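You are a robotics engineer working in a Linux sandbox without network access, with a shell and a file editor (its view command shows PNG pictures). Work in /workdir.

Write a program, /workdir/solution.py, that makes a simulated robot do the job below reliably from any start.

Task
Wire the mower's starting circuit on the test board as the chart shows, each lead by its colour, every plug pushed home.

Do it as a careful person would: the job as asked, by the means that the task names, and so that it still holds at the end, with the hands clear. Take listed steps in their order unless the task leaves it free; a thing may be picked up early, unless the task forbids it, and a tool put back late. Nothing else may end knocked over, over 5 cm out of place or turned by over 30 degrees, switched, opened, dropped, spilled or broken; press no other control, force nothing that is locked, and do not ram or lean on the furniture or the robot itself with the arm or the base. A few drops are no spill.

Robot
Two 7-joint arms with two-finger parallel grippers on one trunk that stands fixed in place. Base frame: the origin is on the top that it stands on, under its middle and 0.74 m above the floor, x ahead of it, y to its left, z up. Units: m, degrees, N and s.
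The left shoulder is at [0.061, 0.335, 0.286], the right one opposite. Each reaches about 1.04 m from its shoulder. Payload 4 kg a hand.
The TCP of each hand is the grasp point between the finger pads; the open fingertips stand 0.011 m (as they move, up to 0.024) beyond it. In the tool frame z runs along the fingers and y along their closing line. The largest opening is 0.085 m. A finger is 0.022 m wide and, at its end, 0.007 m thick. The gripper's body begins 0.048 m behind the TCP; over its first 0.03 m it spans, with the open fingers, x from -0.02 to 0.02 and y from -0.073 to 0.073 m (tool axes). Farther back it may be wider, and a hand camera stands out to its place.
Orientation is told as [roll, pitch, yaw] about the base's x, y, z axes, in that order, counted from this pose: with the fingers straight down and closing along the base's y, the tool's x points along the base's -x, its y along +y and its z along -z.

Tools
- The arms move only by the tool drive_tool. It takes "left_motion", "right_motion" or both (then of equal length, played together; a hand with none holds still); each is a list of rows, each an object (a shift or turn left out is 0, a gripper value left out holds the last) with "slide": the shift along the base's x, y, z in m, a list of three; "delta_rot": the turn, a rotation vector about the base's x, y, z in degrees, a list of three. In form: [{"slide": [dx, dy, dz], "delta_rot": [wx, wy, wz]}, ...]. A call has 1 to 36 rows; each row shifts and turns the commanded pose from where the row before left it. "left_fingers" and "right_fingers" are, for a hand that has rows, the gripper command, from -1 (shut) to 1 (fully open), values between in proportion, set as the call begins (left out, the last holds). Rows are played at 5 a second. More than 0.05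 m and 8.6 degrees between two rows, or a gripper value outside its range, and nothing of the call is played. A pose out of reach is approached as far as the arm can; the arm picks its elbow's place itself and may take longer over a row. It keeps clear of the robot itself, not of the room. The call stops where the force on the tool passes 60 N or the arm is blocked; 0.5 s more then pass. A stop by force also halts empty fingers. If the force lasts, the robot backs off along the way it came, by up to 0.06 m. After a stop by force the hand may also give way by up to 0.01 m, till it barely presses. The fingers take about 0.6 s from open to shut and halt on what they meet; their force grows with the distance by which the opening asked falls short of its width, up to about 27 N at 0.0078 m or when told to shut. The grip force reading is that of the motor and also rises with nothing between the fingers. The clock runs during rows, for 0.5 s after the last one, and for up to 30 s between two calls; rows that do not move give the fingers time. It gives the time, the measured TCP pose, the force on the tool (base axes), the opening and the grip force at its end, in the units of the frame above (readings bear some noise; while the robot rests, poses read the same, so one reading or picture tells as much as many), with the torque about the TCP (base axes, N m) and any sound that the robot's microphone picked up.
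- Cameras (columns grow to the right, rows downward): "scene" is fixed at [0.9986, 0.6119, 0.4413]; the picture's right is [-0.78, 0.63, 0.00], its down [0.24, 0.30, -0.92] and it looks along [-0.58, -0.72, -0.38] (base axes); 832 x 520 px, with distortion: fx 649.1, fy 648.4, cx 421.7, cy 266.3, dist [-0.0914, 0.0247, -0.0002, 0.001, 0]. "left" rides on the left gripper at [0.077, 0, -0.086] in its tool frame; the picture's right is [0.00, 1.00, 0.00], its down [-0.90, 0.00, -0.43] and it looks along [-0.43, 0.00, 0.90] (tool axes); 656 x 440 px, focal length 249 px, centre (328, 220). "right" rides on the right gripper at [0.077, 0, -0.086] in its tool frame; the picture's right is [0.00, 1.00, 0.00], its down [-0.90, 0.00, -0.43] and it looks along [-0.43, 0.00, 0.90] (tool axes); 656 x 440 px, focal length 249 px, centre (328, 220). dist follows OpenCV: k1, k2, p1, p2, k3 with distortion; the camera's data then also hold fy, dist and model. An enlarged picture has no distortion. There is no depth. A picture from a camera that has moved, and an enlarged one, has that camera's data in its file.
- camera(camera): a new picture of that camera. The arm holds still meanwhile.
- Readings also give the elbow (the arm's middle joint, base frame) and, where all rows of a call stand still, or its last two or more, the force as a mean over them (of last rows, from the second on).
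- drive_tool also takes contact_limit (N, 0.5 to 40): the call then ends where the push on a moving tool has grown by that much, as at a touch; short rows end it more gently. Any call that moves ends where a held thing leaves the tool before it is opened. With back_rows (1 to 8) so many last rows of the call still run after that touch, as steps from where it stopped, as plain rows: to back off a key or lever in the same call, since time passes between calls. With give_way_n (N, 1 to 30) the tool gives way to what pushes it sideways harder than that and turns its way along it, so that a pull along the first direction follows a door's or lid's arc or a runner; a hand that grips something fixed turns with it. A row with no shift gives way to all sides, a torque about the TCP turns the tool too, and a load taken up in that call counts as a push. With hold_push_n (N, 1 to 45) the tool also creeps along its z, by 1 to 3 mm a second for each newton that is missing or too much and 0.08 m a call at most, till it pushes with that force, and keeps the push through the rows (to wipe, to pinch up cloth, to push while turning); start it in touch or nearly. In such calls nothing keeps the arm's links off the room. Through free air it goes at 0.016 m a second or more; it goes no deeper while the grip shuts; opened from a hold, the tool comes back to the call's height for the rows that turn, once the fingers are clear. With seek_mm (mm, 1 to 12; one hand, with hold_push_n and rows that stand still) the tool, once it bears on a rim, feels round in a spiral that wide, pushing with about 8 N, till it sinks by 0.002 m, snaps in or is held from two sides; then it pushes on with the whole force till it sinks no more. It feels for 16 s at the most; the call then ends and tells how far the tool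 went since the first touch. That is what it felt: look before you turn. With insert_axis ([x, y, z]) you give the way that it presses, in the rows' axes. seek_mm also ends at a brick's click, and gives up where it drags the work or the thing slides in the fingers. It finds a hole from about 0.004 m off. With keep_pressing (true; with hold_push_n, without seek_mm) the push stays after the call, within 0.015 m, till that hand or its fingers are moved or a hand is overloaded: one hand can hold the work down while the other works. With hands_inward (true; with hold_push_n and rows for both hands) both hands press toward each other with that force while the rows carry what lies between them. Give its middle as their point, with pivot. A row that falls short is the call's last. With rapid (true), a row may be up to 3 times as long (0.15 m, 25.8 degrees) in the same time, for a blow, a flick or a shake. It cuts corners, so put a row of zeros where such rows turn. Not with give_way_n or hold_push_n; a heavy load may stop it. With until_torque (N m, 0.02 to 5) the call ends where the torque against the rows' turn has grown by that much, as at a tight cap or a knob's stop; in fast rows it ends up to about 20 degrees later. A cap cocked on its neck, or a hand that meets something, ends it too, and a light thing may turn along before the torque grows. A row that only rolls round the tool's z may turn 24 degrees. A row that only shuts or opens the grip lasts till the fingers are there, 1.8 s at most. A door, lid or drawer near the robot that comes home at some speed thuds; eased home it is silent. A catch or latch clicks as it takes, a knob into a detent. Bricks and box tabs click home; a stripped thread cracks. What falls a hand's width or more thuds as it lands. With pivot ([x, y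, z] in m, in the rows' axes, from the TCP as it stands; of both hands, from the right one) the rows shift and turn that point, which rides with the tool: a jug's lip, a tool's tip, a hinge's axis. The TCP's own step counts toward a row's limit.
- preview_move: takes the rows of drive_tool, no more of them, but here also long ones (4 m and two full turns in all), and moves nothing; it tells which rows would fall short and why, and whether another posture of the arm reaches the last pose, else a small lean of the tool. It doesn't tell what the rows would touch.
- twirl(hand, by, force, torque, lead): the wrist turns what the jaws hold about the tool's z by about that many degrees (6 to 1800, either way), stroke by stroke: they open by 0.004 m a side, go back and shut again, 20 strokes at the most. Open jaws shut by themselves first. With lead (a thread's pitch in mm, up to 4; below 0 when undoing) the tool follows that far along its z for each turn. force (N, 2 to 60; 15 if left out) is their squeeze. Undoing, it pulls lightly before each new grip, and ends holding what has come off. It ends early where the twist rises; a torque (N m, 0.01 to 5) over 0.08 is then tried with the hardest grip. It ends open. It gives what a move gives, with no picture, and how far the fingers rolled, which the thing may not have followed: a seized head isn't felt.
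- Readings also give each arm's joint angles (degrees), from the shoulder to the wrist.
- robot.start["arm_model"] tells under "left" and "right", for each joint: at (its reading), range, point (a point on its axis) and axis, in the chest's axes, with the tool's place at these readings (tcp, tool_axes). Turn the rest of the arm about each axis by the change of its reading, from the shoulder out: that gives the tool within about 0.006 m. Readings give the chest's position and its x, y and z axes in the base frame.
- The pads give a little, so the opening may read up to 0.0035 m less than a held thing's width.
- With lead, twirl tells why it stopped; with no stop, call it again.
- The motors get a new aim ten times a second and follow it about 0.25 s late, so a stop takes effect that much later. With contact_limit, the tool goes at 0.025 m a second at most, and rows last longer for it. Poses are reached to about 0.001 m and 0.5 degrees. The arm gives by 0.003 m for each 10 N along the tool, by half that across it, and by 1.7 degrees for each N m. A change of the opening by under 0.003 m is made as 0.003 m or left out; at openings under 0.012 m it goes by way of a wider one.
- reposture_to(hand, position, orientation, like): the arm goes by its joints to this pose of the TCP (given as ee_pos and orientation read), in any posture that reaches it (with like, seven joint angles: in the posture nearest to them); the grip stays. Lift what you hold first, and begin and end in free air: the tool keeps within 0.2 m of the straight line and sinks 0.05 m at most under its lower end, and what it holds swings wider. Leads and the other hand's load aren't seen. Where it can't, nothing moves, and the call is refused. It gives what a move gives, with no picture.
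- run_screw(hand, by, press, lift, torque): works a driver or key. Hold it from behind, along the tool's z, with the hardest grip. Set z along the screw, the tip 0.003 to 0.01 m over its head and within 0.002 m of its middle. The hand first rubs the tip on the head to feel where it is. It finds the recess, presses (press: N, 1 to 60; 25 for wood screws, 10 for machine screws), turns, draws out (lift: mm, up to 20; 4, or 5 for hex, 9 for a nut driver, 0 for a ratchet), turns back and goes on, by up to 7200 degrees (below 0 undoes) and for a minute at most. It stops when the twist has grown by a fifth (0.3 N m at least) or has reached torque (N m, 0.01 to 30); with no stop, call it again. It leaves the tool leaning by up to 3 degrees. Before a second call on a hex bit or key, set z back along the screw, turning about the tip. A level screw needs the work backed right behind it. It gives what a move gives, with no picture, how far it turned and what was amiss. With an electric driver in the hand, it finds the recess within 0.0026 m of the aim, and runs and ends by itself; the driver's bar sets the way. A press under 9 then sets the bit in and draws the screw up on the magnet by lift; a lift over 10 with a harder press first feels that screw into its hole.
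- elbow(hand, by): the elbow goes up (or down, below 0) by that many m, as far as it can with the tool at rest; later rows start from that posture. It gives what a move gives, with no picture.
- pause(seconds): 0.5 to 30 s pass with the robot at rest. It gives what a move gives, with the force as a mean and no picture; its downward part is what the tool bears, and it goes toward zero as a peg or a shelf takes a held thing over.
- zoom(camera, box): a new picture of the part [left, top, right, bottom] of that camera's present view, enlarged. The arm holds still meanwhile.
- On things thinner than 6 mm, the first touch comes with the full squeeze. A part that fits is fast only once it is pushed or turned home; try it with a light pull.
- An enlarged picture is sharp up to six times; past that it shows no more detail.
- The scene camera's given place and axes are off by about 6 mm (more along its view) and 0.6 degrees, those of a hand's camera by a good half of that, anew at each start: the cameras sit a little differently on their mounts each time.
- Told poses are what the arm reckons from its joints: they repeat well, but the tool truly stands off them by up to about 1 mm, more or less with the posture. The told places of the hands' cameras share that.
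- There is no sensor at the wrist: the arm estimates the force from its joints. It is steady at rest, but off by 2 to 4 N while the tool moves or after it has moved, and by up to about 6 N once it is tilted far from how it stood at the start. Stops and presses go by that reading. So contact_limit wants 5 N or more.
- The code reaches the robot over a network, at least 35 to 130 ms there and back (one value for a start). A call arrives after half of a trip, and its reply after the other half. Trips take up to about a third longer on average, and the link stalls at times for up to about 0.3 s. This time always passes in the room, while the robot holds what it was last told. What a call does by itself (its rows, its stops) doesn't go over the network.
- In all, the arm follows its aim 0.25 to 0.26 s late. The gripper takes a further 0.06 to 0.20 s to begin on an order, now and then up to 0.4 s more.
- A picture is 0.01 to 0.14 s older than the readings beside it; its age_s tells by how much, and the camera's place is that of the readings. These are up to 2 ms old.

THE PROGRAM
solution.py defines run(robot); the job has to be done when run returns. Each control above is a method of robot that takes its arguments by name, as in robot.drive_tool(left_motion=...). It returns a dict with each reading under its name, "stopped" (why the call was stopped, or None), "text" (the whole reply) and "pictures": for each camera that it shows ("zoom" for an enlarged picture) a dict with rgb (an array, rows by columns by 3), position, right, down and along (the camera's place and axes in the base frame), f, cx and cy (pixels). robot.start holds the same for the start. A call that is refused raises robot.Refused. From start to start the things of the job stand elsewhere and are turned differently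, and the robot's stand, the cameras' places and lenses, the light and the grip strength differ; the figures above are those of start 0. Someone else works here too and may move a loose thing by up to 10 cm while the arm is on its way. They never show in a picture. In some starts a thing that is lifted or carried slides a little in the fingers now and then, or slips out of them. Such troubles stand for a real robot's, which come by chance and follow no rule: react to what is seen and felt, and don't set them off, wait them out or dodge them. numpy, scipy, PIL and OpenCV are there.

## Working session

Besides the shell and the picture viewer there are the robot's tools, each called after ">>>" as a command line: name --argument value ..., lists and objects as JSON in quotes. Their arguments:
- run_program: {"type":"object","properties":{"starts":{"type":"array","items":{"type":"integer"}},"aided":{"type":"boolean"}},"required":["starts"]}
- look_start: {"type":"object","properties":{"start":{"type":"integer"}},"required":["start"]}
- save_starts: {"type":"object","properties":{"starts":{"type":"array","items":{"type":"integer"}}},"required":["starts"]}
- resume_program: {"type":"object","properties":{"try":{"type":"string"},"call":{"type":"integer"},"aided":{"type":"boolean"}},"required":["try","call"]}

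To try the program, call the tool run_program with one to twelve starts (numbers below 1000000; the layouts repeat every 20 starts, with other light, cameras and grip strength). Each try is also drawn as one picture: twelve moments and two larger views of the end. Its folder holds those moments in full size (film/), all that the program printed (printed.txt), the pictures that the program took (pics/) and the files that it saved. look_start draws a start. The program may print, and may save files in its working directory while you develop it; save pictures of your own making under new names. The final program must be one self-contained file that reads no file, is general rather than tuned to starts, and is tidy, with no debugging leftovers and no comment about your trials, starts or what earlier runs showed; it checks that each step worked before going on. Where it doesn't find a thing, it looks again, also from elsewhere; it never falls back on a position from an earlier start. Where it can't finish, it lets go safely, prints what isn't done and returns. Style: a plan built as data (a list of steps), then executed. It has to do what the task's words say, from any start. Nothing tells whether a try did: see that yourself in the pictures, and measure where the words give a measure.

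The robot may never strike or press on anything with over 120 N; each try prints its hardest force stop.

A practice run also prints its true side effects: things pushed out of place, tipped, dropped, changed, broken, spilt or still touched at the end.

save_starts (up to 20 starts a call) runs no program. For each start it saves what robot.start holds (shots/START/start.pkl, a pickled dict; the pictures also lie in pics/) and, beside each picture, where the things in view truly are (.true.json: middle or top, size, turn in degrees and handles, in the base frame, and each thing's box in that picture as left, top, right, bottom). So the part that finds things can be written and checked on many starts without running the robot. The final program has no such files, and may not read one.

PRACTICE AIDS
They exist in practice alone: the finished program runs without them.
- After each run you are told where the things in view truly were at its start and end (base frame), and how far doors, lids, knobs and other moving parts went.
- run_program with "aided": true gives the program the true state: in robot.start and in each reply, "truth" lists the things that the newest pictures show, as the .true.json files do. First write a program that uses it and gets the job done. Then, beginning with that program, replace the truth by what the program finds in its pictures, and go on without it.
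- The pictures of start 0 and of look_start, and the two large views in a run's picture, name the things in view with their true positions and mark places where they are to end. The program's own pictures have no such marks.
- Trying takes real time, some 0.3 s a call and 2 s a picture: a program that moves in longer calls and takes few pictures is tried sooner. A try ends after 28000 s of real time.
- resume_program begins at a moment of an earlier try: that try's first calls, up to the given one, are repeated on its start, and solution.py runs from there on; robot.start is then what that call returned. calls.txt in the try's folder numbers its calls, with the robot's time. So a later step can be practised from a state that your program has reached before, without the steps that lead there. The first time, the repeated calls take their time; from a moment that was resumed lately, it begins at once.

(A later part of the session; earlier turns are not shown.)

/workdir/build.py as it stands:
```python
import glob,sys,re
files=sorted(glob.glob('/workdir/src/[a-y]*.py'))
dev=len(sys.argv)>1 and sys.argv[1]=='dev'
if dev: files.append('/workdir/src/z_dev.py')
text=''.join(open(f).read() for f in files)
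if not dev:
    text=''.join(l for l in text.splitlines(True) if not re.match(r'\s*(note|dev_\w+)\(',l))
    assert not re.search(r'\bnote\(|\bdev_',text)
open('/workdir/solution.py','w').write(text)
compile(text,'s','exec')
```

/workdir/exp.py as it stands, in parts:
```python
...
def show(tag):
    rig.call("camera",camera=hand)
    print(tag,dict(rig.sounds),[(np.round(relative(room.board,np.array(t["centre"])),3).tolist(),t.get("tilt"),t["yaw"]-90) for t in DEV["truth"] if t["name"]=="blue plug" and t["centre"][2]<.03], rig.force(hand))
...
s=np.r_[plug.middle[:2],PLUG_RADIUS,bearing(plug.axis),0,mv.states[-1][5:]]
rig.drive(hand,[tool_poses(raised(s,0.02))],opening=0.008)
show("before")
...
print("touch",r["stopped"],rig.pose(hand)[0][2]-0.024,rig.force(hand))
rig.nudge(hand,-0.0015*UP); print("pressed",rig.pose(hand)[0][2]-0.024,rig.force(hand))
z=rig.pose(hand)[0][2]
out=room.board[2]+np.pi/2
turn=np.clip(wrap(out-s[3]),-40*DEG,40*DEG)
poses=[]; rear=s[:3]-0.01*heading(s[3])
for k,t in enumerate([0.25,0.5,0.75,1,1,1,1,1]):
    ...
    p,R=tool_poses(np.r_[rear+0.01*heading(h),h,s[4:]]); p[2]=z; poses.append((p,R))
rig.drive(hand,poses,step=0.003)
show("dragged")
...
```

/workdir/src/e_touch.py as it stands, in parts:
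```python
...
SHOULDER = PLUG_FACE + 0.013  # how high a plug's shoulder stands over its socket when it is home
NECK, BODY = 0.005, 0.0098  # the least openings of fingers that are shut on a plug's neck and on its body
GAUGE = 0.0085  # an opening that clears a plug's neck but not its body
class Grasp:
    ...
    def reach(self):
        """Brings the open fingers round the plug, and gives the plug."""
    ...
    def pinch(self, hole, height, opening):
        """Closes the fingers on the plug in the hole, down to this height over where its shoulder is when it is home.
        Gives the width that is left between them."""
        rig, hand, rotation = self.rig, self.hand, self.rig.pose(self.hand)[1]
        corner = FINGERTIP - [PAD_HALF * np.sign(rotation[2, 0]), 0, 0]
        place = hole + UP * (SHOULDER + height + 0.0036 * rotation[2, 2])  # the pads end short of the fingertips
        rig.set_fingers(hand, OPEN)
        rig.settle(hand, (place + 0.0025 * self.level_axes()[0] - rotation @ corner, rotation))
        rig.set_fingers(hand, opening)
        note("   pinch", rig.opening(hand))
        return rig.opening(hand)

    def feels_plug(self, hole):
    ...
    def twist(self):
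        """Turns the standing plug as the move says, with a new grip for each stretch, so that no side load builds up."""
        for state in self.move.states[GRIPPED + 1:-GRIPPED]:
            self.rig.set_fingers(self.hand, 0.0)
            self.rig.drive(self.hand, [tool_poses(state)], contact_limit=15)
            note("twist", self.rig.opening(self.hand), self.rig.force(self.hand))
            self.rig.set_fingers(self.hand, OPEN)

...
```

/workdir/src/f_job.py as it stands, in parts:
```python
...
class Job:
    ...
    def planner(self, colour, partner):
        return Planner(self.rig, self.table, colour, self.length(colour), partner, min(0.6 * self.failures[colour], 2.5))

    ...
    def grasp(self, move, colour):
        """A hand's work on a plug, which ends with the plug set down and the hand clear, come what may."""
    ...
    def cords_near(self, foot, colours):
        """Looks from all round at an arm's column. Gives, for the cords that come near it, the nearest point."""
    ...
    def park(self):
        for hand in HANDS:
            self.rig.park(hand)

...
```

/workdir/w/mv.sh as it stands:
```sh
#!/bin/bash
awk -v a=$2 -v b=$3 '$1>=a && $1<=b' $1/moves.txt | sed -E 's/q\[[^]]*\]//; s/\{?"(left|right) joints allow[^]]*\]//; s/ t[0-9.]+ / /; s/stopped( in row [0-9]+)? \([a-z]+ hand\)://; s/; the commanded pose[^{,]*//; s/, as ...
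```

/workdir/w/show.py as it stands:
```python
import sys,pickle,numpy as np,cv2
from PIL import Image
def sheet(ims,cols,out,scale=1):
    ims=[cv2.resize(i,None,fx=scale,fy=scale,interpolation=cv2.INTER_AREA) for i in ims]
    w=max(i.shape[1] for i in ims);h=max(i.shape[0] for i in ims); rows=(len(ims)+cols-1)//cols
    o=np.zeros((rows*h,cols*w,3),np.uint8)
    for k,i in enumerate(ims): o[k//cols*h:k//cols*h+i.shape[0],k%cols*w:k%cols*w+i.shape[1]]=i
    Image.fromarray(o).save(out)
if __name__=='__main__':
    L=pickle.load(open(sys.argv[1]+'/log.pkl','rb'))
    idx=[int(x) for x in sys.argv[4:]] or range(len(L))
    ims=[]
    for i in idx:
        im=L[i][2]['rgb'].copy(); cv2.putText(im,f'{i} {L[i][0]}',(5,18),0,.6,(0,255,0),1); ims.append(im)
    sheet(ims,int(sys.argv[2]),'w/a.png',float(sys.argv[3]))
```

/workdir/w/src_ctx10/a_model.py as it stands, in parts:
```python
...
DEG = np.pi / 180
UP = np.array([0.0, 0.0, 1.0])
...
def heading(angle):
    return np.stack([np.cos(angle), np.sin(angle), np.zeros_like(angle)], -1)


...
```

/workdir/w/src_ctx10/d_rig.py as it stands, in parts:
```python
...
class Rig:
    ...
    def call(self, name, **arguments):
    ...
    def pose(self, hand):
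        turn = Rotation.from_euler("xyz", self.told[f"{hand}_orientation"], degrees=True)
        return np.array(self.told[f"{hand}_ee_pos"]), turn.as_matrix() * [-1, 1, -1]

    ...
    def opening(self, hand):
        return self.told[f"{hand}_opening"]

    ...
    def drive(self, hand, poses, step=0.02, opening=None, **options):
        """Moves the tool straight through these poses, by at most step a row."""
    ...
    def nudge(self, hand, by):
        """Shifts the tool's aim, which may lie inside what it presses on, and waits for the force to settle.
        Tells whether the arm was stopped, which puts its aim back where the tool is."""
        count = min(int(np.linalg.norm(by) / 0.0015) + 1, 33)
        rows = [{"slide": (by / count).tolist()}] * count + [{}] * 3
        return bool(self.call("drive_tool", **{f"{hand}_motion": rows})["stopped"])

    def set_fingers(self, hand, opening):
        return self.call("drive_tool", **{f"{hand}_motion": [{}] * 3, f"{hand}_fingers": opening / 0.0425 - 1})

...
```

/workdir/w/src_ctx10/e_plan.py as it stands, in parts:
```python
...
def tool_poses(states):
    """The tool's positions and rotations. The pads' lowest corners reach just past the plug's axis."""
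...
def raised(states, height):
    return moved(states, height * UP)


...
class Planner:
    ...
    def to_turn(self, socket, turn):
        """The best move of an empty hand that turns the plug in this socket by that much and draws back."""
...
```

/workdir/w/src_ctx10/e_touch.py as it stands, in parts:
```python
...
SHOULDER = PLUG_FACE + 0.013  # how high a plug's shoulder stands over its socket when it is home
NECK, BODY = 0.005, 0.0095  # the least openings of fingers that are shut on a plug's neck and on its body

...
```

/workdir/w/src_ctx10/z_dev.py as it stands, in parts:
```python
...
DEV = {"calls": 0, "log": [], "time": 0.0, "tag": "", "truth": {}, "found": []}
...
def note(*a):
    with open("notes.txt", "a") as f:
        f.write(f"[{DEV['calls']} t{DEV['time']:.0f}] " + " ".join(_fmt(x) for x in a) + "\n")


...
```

View /workdir/w/a.png

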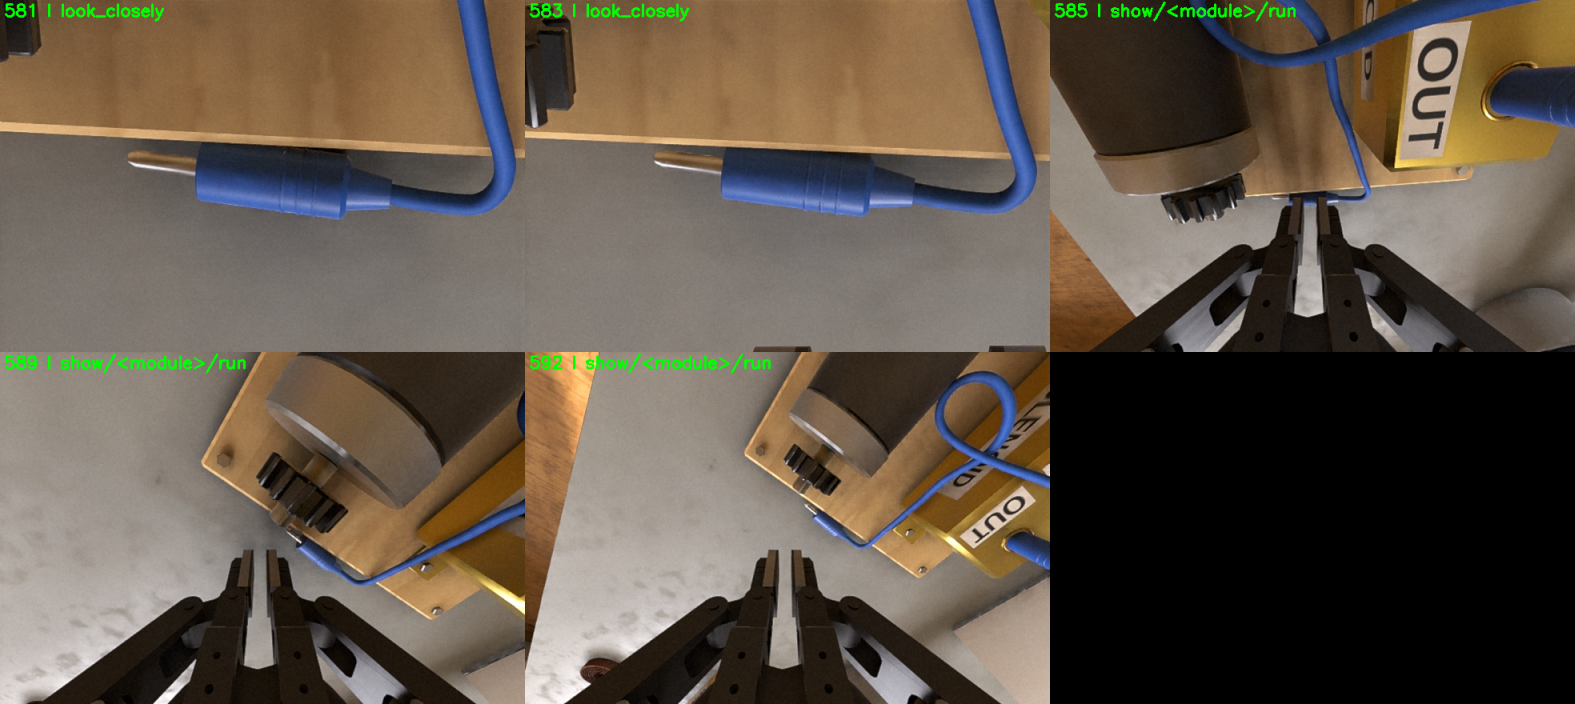

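```bash
cd /workdir; python3 - <<'EOF'
s=open('exp.py').read()
s=s.replace("rig.drive(hand,[tool_poses(raised(s,0.02))],opening=0.008)","out=room.board[2]+np.pi/2\ns[:3]+=0.0065*heading(out)\nrig.drive(hand,[tool_poses(raised(s,0.02))],opening=0.008)")
s=s.replace("rig.nudge(hand,-0.0015*UP)","rig.nudge(hand,-0.003*UP)")
s=s.replace("rig.drive(hand,poses,step=0.003)","""for p in poses[:4]:
    rig.drive(hand,[(np.r_[p[0][:2],rig.pose(hand)[0][2]],p[1])],step=0.003); show("d")
rig.drive(hand,[(np.r_[p[0][:2],rig.pose(hand)[0][2]],p[1]) for p in poses[4:]],step=0.003)""")
open('exp.py','w').write(s)
EOF
```

```text
(no output)
```

>>> resume_program --try "033_start435" --call 576 --aided true

```text
start 435: the program ran to its end; ended at 1101 s after 24 calls; force stops 0; side effects: none; picture: runs/035_start435/film.png
truly, at the start (base frame, m): red lead middle [0.105, -0.66, 0.003]; red plug middle [0.228, -0.682, 0.006], turned 91.0 degrees; red plug middle [0.227, -0.634, 0.006], turned 91.0 degrees; blue lead middle [0.242, -0.158, 0.003]; blue plug middle [0.35, -0.14, 0.006], turned 128.0 degrees; blue plug middle [0.321, -0.103, 0.006], turned 128.0 degrees; black lead middle [0.259, -0.737, 0.003]; black plug middle [0.377, -0.695, 0.006], turned 120.0 degrees; black plug middle [0.352, -0.654, 0.006], turned 120.0 degrees; yellow lead middle [0.179, -0.007, 0.003]; yellow plug middle [0.3, -0.004, 0.006], turned 103.0 degrees; yellow plug middle [0.289, 0.043, 0.006], turned 103.0 degrees; rusty rewind spring middle [0.332, 0.19, 0.006], turned 90.0 degrees
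truly, at the end (base frame, m): red lead middle [0.121, -0.399, 0.175]; red plug middle [0.156, -0.3, 0.083], turned 42.0 degrees; red plug middle [0.161, -0.501, 0.109], turned 127.0 degrees; blue lead middle [0.199, -0.248, 0.063]; blue plug middle [0.228, -0.183, 0.006], turned -98.0 degrees; blue plug middle [0.156, -0.254, 0.083], turned -121.0 degrees; black lead middle [0.258, -0.735, 0.003]; black plug middle [0.377, -0.695, 0.006], turned 120.0 degrees; black plug middle [0.355, -0.657, 0.006], turned 119.0 degrees; yellow lead middle [0.208, -0.423, 0.161]; yellow plug middle [0.156, -0.346, 0.083], turned 74.0 degrees; yellow plug middle [0.266, -0.488, 0.063], turned -161.0 degrees; yellow scrap tray middle [0.142, 0.16, 0.014], turned 90.0 degrees; rusty rewind spring middle [0.332, 0.19, 0.006], turned 90.0 degrees; wiring chart middle [-0.111, -0.363, 0.133], turned 86.0 degrees
1.1950615456601512 left [0.22, -0.183, 0.022, 3.0, 2.0, 0.0, 90.0, 0.0]
before {'snap': 8, 'pop': 0} [([0.013, 0.217, 0.007], 87, -185.0)] [-0.3 -0.8  1.1]
touch stopped in row 10 (left hand): the force on the tool changed by as much as was asked; the commanded pose now lies on the row's line, as far along as the tool got 0.011799999999999998 [-0.4 -0.3  1.8]
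pressed 0.011799999999999998 [-0.9  1.6  6.9]
d {'snap': 8, 'pop': 0} [([0.013, 0.217, 0.006], 90, -185.0)] [-3.1 -1.1  5.5]
d {'snap': 8, 'pop': 0} [([0.015, 0.218, 0.006], 90, -186.0)] [-3.6 -2.3  6.8]
d {'snap': 8, 'pop': 0} [([0.016, 0.218, 0.006], 90, -186.0)] [-4.4 -1.5  6.7]
d {'snap': 8, 'pop': 0} [([0.016, 0.217, 0.006], 90, -188.0)] [-1.4 -1.3  0.2]
dragged {'snap': 8, 'pop': 0} [([0.016, 0.217, 0.006], 90, -188.0)] [-1.7 -0.3  0.1]
after {'snap': 8, 'pop': 0} [([0.016, 0.217, 0.006], 90, -188.0)] [-0.9 -0.9 -0.7]
```

```bash
cd /workdir; rm exp.py; grep -E "near|swing|twist|inspect|found blue|close|lying" runs/033_start435/notes.txt | awk -F'[][ ]' '$2>=690'; python3 w/dev.py runs/033_start435 4 0.6 cords_near
```

```text
[700 t1301] near {'red': (0.052, 416, array([ 0.093, -0.37 ,  0.146]))} 0.5504
[700 t1301] swing [(0.5, 'solenoid IN'), (0.8, 'battery +')]
[705 t1314] twist 0.012 [ 0.8  0.2 -1. ]
[708 t1318] twist 0.012 [ 1.3  0.7 -1. ]
[711 t1322] twist 0.012 [ 0.8  0.  -1.3]
[725 t1348] near {'red': (0.052, 199, array([ 0.083, -0.377,  0.21 ]))} 0.545
[725 t1348] swing [(0.5, 'solenoid IN'), (0.9, 'battery +')]
[731 t1360] twist 0.0116 [ 1.9 -0.8  5.5]
[734 t1365] twist 0.0116 [ 0.4 -1.   4.3]
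[737 t1370] twist 0.0116 [ 1.5 -0.5  8.3]
[751 t1395] near {'red': (0.052, 264, array([ 0.074, -0.38 ,  0.21 ]))} 0.5429
[751 t1395] swing [(0.5, 'solenoid IN'), (0.9, 'battery +')]
[758 t1410] twist 0.0116 [0.5 0.5 0.1]
[761 t1414] twist 0.012 [-1.2  0.9 -0.7]
[764 t1418] twist 0.0116 [1.4 0.3 2.3]
[784 t1474] near {'red': (0.055, 176, array([ 0.082, -0.38 ,  0.208]))} 0.6391
[784 t1474] swing [(0.5, 'solenoid IN'), (0.9, 'battery +')]
[791 t1496] twist 0.012 [ 0.8 -0.5  1. ]
[794 t1500] twist 0.012 [ 2.7 -0.9  2.9]
[797 t1504] twist 0.012 [ 2.3 -2.1 -2.9]
[800 t1513] == inspect the plugs
[802 t1516] inspect solenoid COIL 0.63 [-0.1  0.2 -0.2] socket 0.12 true [-0.  1.  0.]
[803 t1516] inspect switch START 0.72 [ 0.1 -0.2 -2. ] socket 0.18 true [0. 0. 0.]
[804 t1516] inspect solenoid IN 0.65 [-0.4 -0.  -0.9] socket 0.12 true [0. 1. 0.]
[805 t1516] inspect battery + 0.64 [ 0.5 -0.4 -1.3] socket 0.22 true [0. 1. 1.]
[806 t1516] inspect battery - 0.59 [ 0.7 -0.5 -2. ] socket 0.28 true [-0.  1.  0.]
[807 t1516] inspect motor - 0.47 [ 0.   0.1 -2.2] socket 0.15 true [0. 1. 0.]
[811 t1521]    found blue TRUE 0.75 0.8 0.67 [0.052, 0.351, 0.006] -36 2.4
[812 t1521]    found blue FALSE 0.63 0.66 0.34 [0.104, 0.406, 0.006] 19 65.9
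[813 t1521]    found blue TRUE 0.59 0.56 0.49 [0.08, 0.469, 0.006] 28 4.9
[814 t1521]    found blue FALSE 0.53 0.53 0.37 [0.107, 0.417, 0.006] -43 59.6
[824 t1547] close [] 0.35 [-3.0015 -4.2861  3.6202]
```

View /workdir/w/a.png

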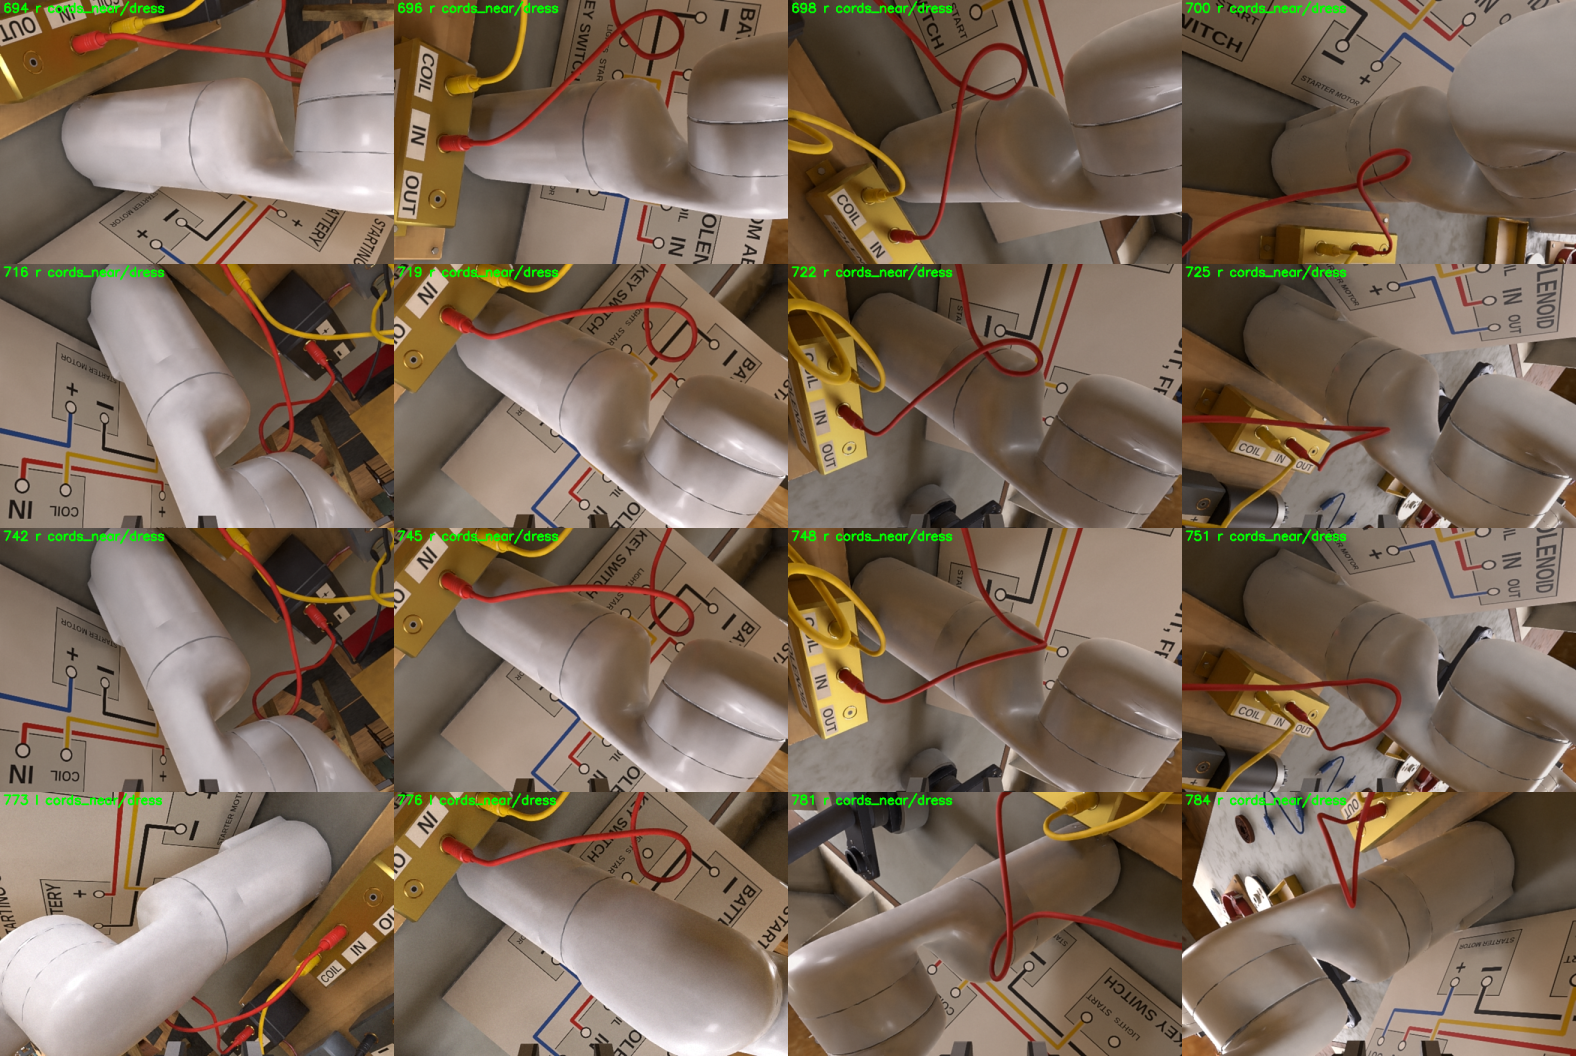

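```bash
cd /workdir; python3 - <<'EOF'
p='src/e_touch.py'; s=open(p).read()
s=s.replace('''        Gives the width that is left between them."""''','''        Gives the width of what they feel."""''')
s=s.replace('''        rig.set_fingers(hand, opening)
        note("   pinch", rig.opening(hand))
        return rig.opening(hand)
''','''        force = rig.set_fingers(hand, opening)[f"{hand}_finger_force"]
        note("   pinch", rig.opening(hand), force)
        return rig.opening(hand) if force > 4 else 0.0
''')
s=s.replace("NECK, BODY = 0.005, 0.0098","NECK, BODY = 0.005, 0.0095")
open(p,'w').write(s)
EOF
cat > exp.py <<'EOF'
rig.call("pause",seconds=0.5)
foot=rig.arms["right"].shoulder*[1,1,0]
socket="battery +"; colour="red"
def show(tag):
    rig.park("right")
    rig.call("zoom",camera="scene",box=[330,60,600,330])
    rig.call("camera",camera="scene")
    print(tag,dict(rig.sounds),[(t["centre"],t.get("size")) for t in DEV["truth"] if t["name"]=="red lead"])
show("start")
for k in range(6):
    room.plugged.discard(socket)
    mv=job.planner(colour,None).to_turn(socket,75*DEG)
    with job.grasp(mv,colour) as g:
        g.reach(); g.twist()
    room.plugged.add(socket)
    if k in (1,3,5): print(job.cords_near(foot,["red"]))
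    show(k)
EOF
echo /workdir/runs/033_start435/state_691.pkl > resume.txt; python3 build.py dev
```

```text
(no output)
```

>>> resume_program --try "033_start435" --call 691 --aided true

```text
start 435: the program ran to its end; ended at 1610 s after 156 calls; force stops 0; side effects: none; picture: runs/036_start435/film.png
truly, at the start (base frame, m): red lead middle [0.105, -0.66, 0.003]; red plug middle [0.228, -0.682, 0.006], turned 91.0 degrees; red plug middle [0.227, -0.634, 0.006], turned 91.0 degrees; blue lead middle [0.242, -0.158, 0.003]; blue plug middle [0.35, -0.14, 0.006], turned 128.0 degrees; blue plug middle [0.321, -0.103, 0.006], turned 128.0 degrees; black lead middle [0.259, -0.737, 0.003]; black plug middle [0.377, -0.695, 0.006], turned 120.0 degrees; black plug middle [0.352, -0.654, 0.006], turned 120.0 degrees; yellow lead middle [0.179, -0.007, 0.003]; yellow plug middle [0.3, -0.004, 0.006], turned 103.0 degrees; yellow plug middle [0.289, 0.043, 0.006], turned 103.0 degrees; rusty rewind spring middle [0.332, 0.19, 0.006], turned 90.0 degrees
truly, at the end (base frame, m): red lead middle [0.203, -0.433, 0.114]; red plug middle [0.156, -0.301, 0.084], turned 45.0 degrees; red plug middle [0.235, -0.466, 0.021], turned -41.0 degrees; blue lead middle [0.302, 0.004, 0.015]; blue plug middle [0.265, -0.052, 0.006], turned 55.0 degrees; blue plug middle [0.294, 0.068, 0.009], turned -77.0 degrees; black lead middle [0.237, -0.528, 0.102]; black plug middle [0.266, -0.393, 0.063], turned 31.0 degrees; black plug middle [0.161, -0.569, 0.109], turned 124.0 degrees; yellow lead middle [0.165, -0.437, 0.053]; yellow plug middle [0.184, -0.471, 0.018], turned 83.0 degrees; yellow plug middle [0.266, -0.488, 0.064], turned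 -164.0 degrees
start {'snap': 10, 'pop': 0} [([0.121, -0.399, 0.175], None)]
0 {'snap': 10, 'pop': 1} [([0.128, -0.404, 0.177], None)]
{}
1 {'snap': 10, 'pop': 1} [([0.13, -0.409, 0.177], None)]
2 {'snap': 10, 'pop': 1} [([0.174, -0.411, 0.181], None)]
{}
3 {'snap': 10, 'pop': 2} [([0.203, -0.433, 0.114], None)]
4 {'snap': 10, 'pop': 2} [([0.203, -0.433, 0.114], None)]
{}
5 {'snap': 10, 'pop': 2} [([0.203, -0.433, 0.114], None)]
```

```bash
cd /workdir; w/mv.sh runs/036_start435 691 790 150; python3 w/dev.py runs/036_start435 4 0.45 show
```

```text
692 pause right [0.3447, -0.3733, 0.1841] [0.4, 68.3, 15.2] F[0.1, -1.3, -0.8] op 0.0224 0.0    
693 repos right [0.3613, -0.4926, 0.2241] [41.4, 22.4, 56.0] F[3.6, -0.8, -0.2] op 0.0224 0.1  [-1. -0. -1.  0.  1. -0. -0.]  
694 repos right [0.3179, -0.6261, 0.3004] [21.0, -9.4, 77.0] F[0.4, -0.6, -3.2] op 0.0224 0.1  [-1. -0. -2.  0.  1. -0. -1.]  
695 repos right [0.2056, -0.7267, 0.4104] [0.1, -0.1, 109.9] F[-0.5, -1.6, -3.5] op 0.0224 0.0  [-2. -0. -3.  0.  1. -0. -0.]  
698 repos right [0.2388, -0.6376, 0.2776] [30.3, 2.2, 41.3] F[1.1, -1.0, -1.1] op 0.0224 0.1  [-0. -0. -0.  0.  0. -0. -0.]  
699 repos right [0.225, -0.5377, 0.2183] [-0.3, 59.8, -30.2] F[2.7, -2.6, -3.1] op 0.0224 0.1  [-1. -0. -2. -0.  0.  0. -1.]  
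700 drive right [0.2008, -0.5246, 0.1438] [-0.1, 60.3, -30.1] F[2.7, -0.6, -0.4] op 0.0224 0.1    }
701 drive right [0.1801, -0.5131, 0.1288] [0.8, 60.1, -29.2] F[1.0, -1.0, 0.5] op 0.0224 0.1    }
702 drive right [0.1801, -0.5132, 0.1287] [0.8, 60.1, -29.3] F[1.0, -1.6, 0.5] op 0.012 23.0    }
703 drive right [0.1824, -0.5035, 0.1291] [-1.1, 59.8, -5.9] F[1.6, -3.6, 0.1] op 0.012 22.4    }
704 drive right [0.1824, -0.5034, 0.1291] [-0.2, 59.5, -5.1] F[2.4, -1.9, -0.2] op 0.0216 0.1    }
705 drive right [0.1824, -0.5033, 0.1291] [-0.2, 59.5, -5.1] F[2.5, -1.5, -0.5] op 0.012 22.5    }
706 drive right [0.1811, -0.4943, 0.1287] [-0.6, 60.3, 19.3] F[2.5, -4.4, -0.6] op 0.012 23.0    }
707 drive right [0.1811, -0.4943, 0.1287] [-0.6, 60.3, 19.3] F[1.8, -1.8, -1.2] op 0.0216 0.0    }
708 drive right [0.1811, -0.4942, 0.1287] [-0.6, 60.3, 19.3] F[1.9, -1.2, -1.1] op 0.012 22.8    }
709 drive right [0.1762, -0.4864, 0.1288] [0.1, 59.9, 45.1] F[2.8, -1.2, 0.4] op 0.012 23.1    }
710 drive right [0.1762, -0.4864, 0.1288] [0.9, 59.9, 45.9] F[1.3, -1.2, 0.2] op 0.0216 0.0    }
711 drive right [0.1761, -0.4864, 0.1288] [0.9, 59.9, 45.9] F[1.6, -1.2, 0.0] op 0.0216 0.0    }
712 drive right [0.2178, -0.4446, 0.1986] [-0.8, 60.4, 44.6] F[0.0, -1.3, -3.8] op 0.0216 0.0    the force on the tool changed by as much as was asked
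713 drive right [0.2182, -0.4438, 0.1987] [-0.8, 60.3, 44.6] F[-0.1, -1.1, -3.7] op 0.0216 0.1    }
714 drive right [0.2139, -0.4478, 0.1968] [-2.7, 48.4, 43.4] F[-0.2, 1.2, -6.3] op 0.0212 0.1    the force on the tool changed by as much as was asked
715 drive right [0.2128, -0.4493, 0.1927] [-6.8, 49.9, 40.6] F[-1.8, -0.4, -11.6] op 0.0836 0.1    }
716 drive right [0.2146, -0.447, 0.2579] [-1.3, 48.1, 44.2] F[1.6, 0.0, -1.4] op 0.0853 0.0    , 'heard': 'pop'}
717 drive right [0.2145, -0.4473, 0.2582] [-1.5, 48.3, 44.0] F[0.6, 0.1, -0.5] op 0.0224 0.1    }
718 repos right [0.2643, -0.4967, 0.2765] [24.4, 23.2, 68.6] F[-0.6, -0.4, -3.2] op 0.0224 0.1  [-2. -0. -2. -0.  0.  0. -0.]  
719 repos right [0.2751, -0.6035, 0.3279] [17.1, -0.8, 85.4] F[1.4, -1.7, -1.7] op 0.0224 0.1  [-1. -0. -1.  0.  0. -0. -0.]  
720 repos right [0.2055, -0.7259, 0.4106] [0.0, 0.2, 110.0] F[0.7, -2.4, 0.1] op 0.0224 0.0  [-3.  0. -4. -0.  1.  0. -1.]  {'heard': 'thud'}
723 repos right [0.2392, -0.6373, 0.2786] [30.2, 2.4, 41.4] F[1.8, -2.5, -1.3] op 0.0224 0.0  [-0. -0.  0.  0. -0. -0. -0.]  
724 repos right [0.2243, -0.5375, 0.2183] [0.4, 60.1, -29.7] F[0.9, -3.0, -1.5] op 0.0224 0.2  [-0. -0. -1. -0.  0. -0. -1.]  
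725 drive right [0.202, -0.5255, 0.1441] [-0.5, 60.2, -30.5] F[0.9, -2.5, 0.4] op 0.0224 0.0    }
726 drive right [0.1792, -0.5127, 0.1284] [0.1, 59.8, -30.0] F[2.5, -1.3, 0.2] op 0.0224 0.2    }
727 drive right [0.1792, -0.5131, 0.1287] [-0.3, 59.8, -30.2] F[1.4, -2.9, 2.2] op 0.012 22.8    }
728 drive right [0.1824, -0.5042, 0.1288] [0.2, 59.9, -4.4] F[2.6, -6.0, 1.0] op 0.0116 22.0    }
729 drive right [0.1826, -0.5044, 0.1288] [0.0, 59.9, -4.5] F[2.5, -1.5, 0.0] op 0.022 0.2    }
730 drive right [0.1826, -0.5044, 0.1288] [-0.1, 59.9, -4.6] F[2.6, -1.7, 0.1] op 0.0116 22.8    }
731 drive right [0.1812, -0.4939, 0.1286] [0.1, 60.1, 19.9] F[3.6, -3.8, 2.1] op 0.012 22.6    }
732 drive right [0.1813, -0.4939, 0.1286] [0.2, 60.1, 20.0] F[1.2, -1.9, -0.7] op 0.0216 0.1    }
733 drive right [0.1815, -0.4942, 0.1287] [-0.1, 60.1, 19.8] F[2.1, -3.4, -0.6] op 0.0116 22.7    }
734 drive right [0.1754, -0.4856, 0.129] [0.8, 60.0, 45.7] F[3.8, -1.3, 3.0] op 0.0116 22.6    }
735 drive right [0.1755, -0.4856, 0.1292] [0.7, 60.0, 45.7] F[0.3, 1.0, -0.5] op 0.022 0.1    }
736 drive right [0.1755, -0.4856, 0.1292] [0.7, 60.0, 45.7] F[0.4, 0.9, -0.6] op 0.022 0.2    }
737 drive right [0.2181, -0.4416, 0.2227] [0.6, 59.9, 45.1] F[1.2, 0.0, -0.1] op 0.022 0.1    }
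738 repos right [0.2139, -0.2582, 0.2329] [45.9, 27.5, 126.9] F[-1.2, -1.0, 0.3] op 0.022 0.1  [-1. -0. -1. -0.  0.  0. -0.]  
739 repos right [0.0803, -0.1545, 0.3053] [44.7, -16.2, -177.4] F[0.1, -0.7, -1.4] op 0.022 0.0  [-1.  0. -1.  0.  0. -0. -1.]  
741 repos right [0.2072, -0.2323, 0.3051] [44.9, -16.1, 132.1] F[1.2, 0.8, -2.2] op 0.022 0.1  [ 1. -0.  1.  0.  0. -0.  0.]  
743 repos right [0.2345, -0.3041, 0.3048] [44.7, -16.3, 107.4] F[1.2, -0.5, -1.2] op 0.022 0.0  [-1.  0. -1. -0.  0. -0. -1.]  
744 repos right [0.2295, -0.3805, 0.3051] [44.8, -16.2, 82.3] F[2.4, -1.2, -2.0] op 0.022 0.2  [ 1. -0.  1.  0.  0. -0.  0.]  
746 repos right [0.1923, -0.447, 0.3052] [44.8, -16.4, 57.2] F[2.9, -0.4, -2.4] op 0.022 0.0  [-2.  0. -2. -0.  0. -0. -1.]  
747 repos right [0.13, -0.4921, 0.305] [44.8, -16.1, 32.5] F[2.3, -0.8, -2.5] op 0.022 0.1  [-2.  0. -3. -0.  0. -0. -1.]  
749 repos right [0.2054, -0.7268, 0.41] [0.1, 0.1, 110.0] F[-0.3, -1.7, -3.0] op 0.022 0.1  [-0. -0. -0. -0.  0.  0. -0.]  
752 repos right [0.238, -0.6376, 0.2771] [30.0, 2.2, 41.3] F[2.6, -1.2, -1.7] op 0.022 0.1  [-0.  0. -1. -0.  0.  0. -0.]  
753 repos right [0.2249, -0.5375, 0.2181] [0.5, 60.1, -29.4] F[2.4, -2.1, -2.4] op 0.022 0.0  [-0. -0. -1.  0.  0. -0. -1.]  
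754 drive right [0.2014, -0.525, 0.1436] [-0.4, 60.1, -30.7] F[4.7, -0.3, -0.4] op 0.022 0.1    }
755 drive right [0.179, -0.5126, 0.1293] [-0.5, 60.1, -30.3] F[3.8, -1.5, 0.7] op 0.022 0.1    }
756 drive right [0.1791, -0.5128, 0.1294] [-0.6, 60.0, -30.3] F[3.5, -2.0, 0.6] op 0.012 22.7    }
757 drive right [0.1827, -0.5031, 0.129] [0.1, 60.0, -4.8] F[0.1, -0.3, 1.8] op 0.012 23.1    }
758 drive right [0.1828, -0.5029, 0.128] [0.9, 59.8, -4.1] F[1.1, 0.8, 0.0] op 0.0216 0.0    }
759 drive right [0.1828, -0.5028, 0.1281] [1.0, 59.8, -4.1] F[0.9, 0.7, 0.3] op 0.012 21.9    }
760 drive right [0.1809, -0.4944, 0.1279] [-0.5, 59.8, 19.3] F[0.0, 0.0, -1.1] op 0.012 22.9    }
761 drive right [0.1809, -0.4944, 0.1279] [-0.6, 59.8, 19.2] F[0.2, -0.2, -0.9] op 0.0216 0.2    }
762 drive right [0.181, -0.4943, 0.1289] [-0.7, 59.9, 19.2] F[1.4, -0.5, 0.4] op 0.0116 23.2    }
763 drive right [0.1755, -0.4868, 0.1284] [-0.3, 60.2, 45.1] F[2.0, -0.9, 3.3] op 0.0116 22.8    }
764 drive right [0.1756, -0.4867, 0.1282] [0.7, 60.2, 45.9] F[1.8, -0.4, 0.4] op 0.0216 0.1    }
765 drive right [0.1756, -0.4867, 0.1282] [0.7, 60.2, 45.9] F[1.7, -0.3, 0.4] op 0.0216 0.1    }
766 drive right [0.2189, -0.4422, 0.2226] [0.6, 60.1, 45.9] F[-0.1, 0.5, 0.7] op 0.0216 0.1    }
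767 repos right [0.2728, -0.4926, 0.2304] [32.8, 25.9, 71.9] F[2.4, -1.6, -0.8] op 0.0216 0.1  [-1. -0. -2.  0.  1.  0. -1.]  
768 repos right [0.2859, -0.6057, 0.2943] [20.3, -2.6, 84.8] F[0.2, -2.5, -0.6] op 0.0216 0.2  [-2. -0. -3. -0.  1.  0. -1.]  
769 repos right [0.2056, -0.7263, 0.4104] [0.1, -0.1, 109.7] F[1.4, -0.4, -1.8] op 0.0216 0.1  [-3. -0. -4.  0.  1. -0. -1.]  
772 repos right [0.2391, -0.6373, 0.2783] [30.2, 2.6, 41.3] F[0.7, -0.7, 0.3] op 0.0216 0.0  [-1. -0. -1.  0.  0. -0. -0.]  
773 repos right [0.2243, -0.538, 0.2187] [-0.2, 59.8, -30.3] F[2.6, -1.6, -0.6] op 0.0216 0.1  [-1.  0. -1. -0.  0.  0. -1.]  
774 drive right [0.2015, -0.5244, 0.1426] [0.0, 60.2, -30.2] F[4.3, -2.5, -1.3] op 0.0216 0.1    }
775 drive right [0.1803, -0.5129, 0.1294] [-0.1, 60.1, -29.7] F[3.0, -3.2, -0.8] op 0.0216 0.1    }
776 drive right [0.1803, -0.5127, 0.1295] [-0.1, 60.1, -29.7] F[3.2, -2.7, 0.1] op 0.012 22.7    }
777 drive right [0.1824, -0.5041, 0.1295] [0.6, 60.1, -4.5] F[1.0, -2.4, 1.6] op 0.012 23.1    }
778 drive right [0.1824, -0.5039, 0.1286] [0.1, 59.7, -5.0] F[1.1, -2.5, -0.5] op 0.0216 0.1    }
779 drive right [0.1824, -0.504, 0.1286] [0.0, 59.7, -5.1] F[1.0, -3.1, -0.7] op 0.012 22.7    }
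780 drive right [0.181, -0.4946, 0.1283] [-0.1, 60.3, 20.0] F[4.1, -3.4, 0.1] op 0.012 22.6    }
781 drive right [0.1807, -0.4945, 0.1284] [0.2, 59.9, 19.9] F[3.2, -0.6, -0.3] op 0.0216 0.1    }
782 drive right [0.1807, -0.4944, 0.1284] [0.3, 59.9, 20.0] F[3.5, 0.1, -0.3] op 0.012 22.6    }
783 drive right [0.1759, -0.4864, 0.1283] [0.0, 60.3, 45.5] F[-1.0, -1.8, -0.8] op 0.012 23.1    }
784 drive right [0.1759, -0.4865, 0.1282] [0.0, 60.2, 45.4] F[-0.9, -1.3, -1.0] op 0.0216 0.0    }
785 drive right [0.1759, -0.4865, 0.1282] [0.0, 60.2, 45.4] F[-0.9, -1.7, -1.0] op 0.0216 0.1    }
786 drive right [0.2181, -0.4428, 0.2225] [-0.2, 60.1, 45.3] F[-0.3, -1.6, -0.8] op 0.0216 0.1    }
787 repos right [0.2206, -0.2587, 0.2334] [39.8, 40.4, 114.9] F[0.7, -1.0, -4.6] op 0.0216 0.0  [-0.  0.  0. -0. -0.  0.  0.]  {'heard': 'pop'}
788 repos right [0.0818, -0.1335, 0.2801] [51.8, 6.3, 162.9] F[-1.2, -1.5, -1.5] op 0.0216 0.0  [ 0. -0.  1.  0. -0. -0.  0.]  
790 repos right [0.1845, -0.1986, 0.2938] [42.5, 14.5, 119.4] F[-0.3, 1.4, -2.1] op 0.0216 0.1  [-0.  0. -1. -0.  0.  0. -1.]  
```

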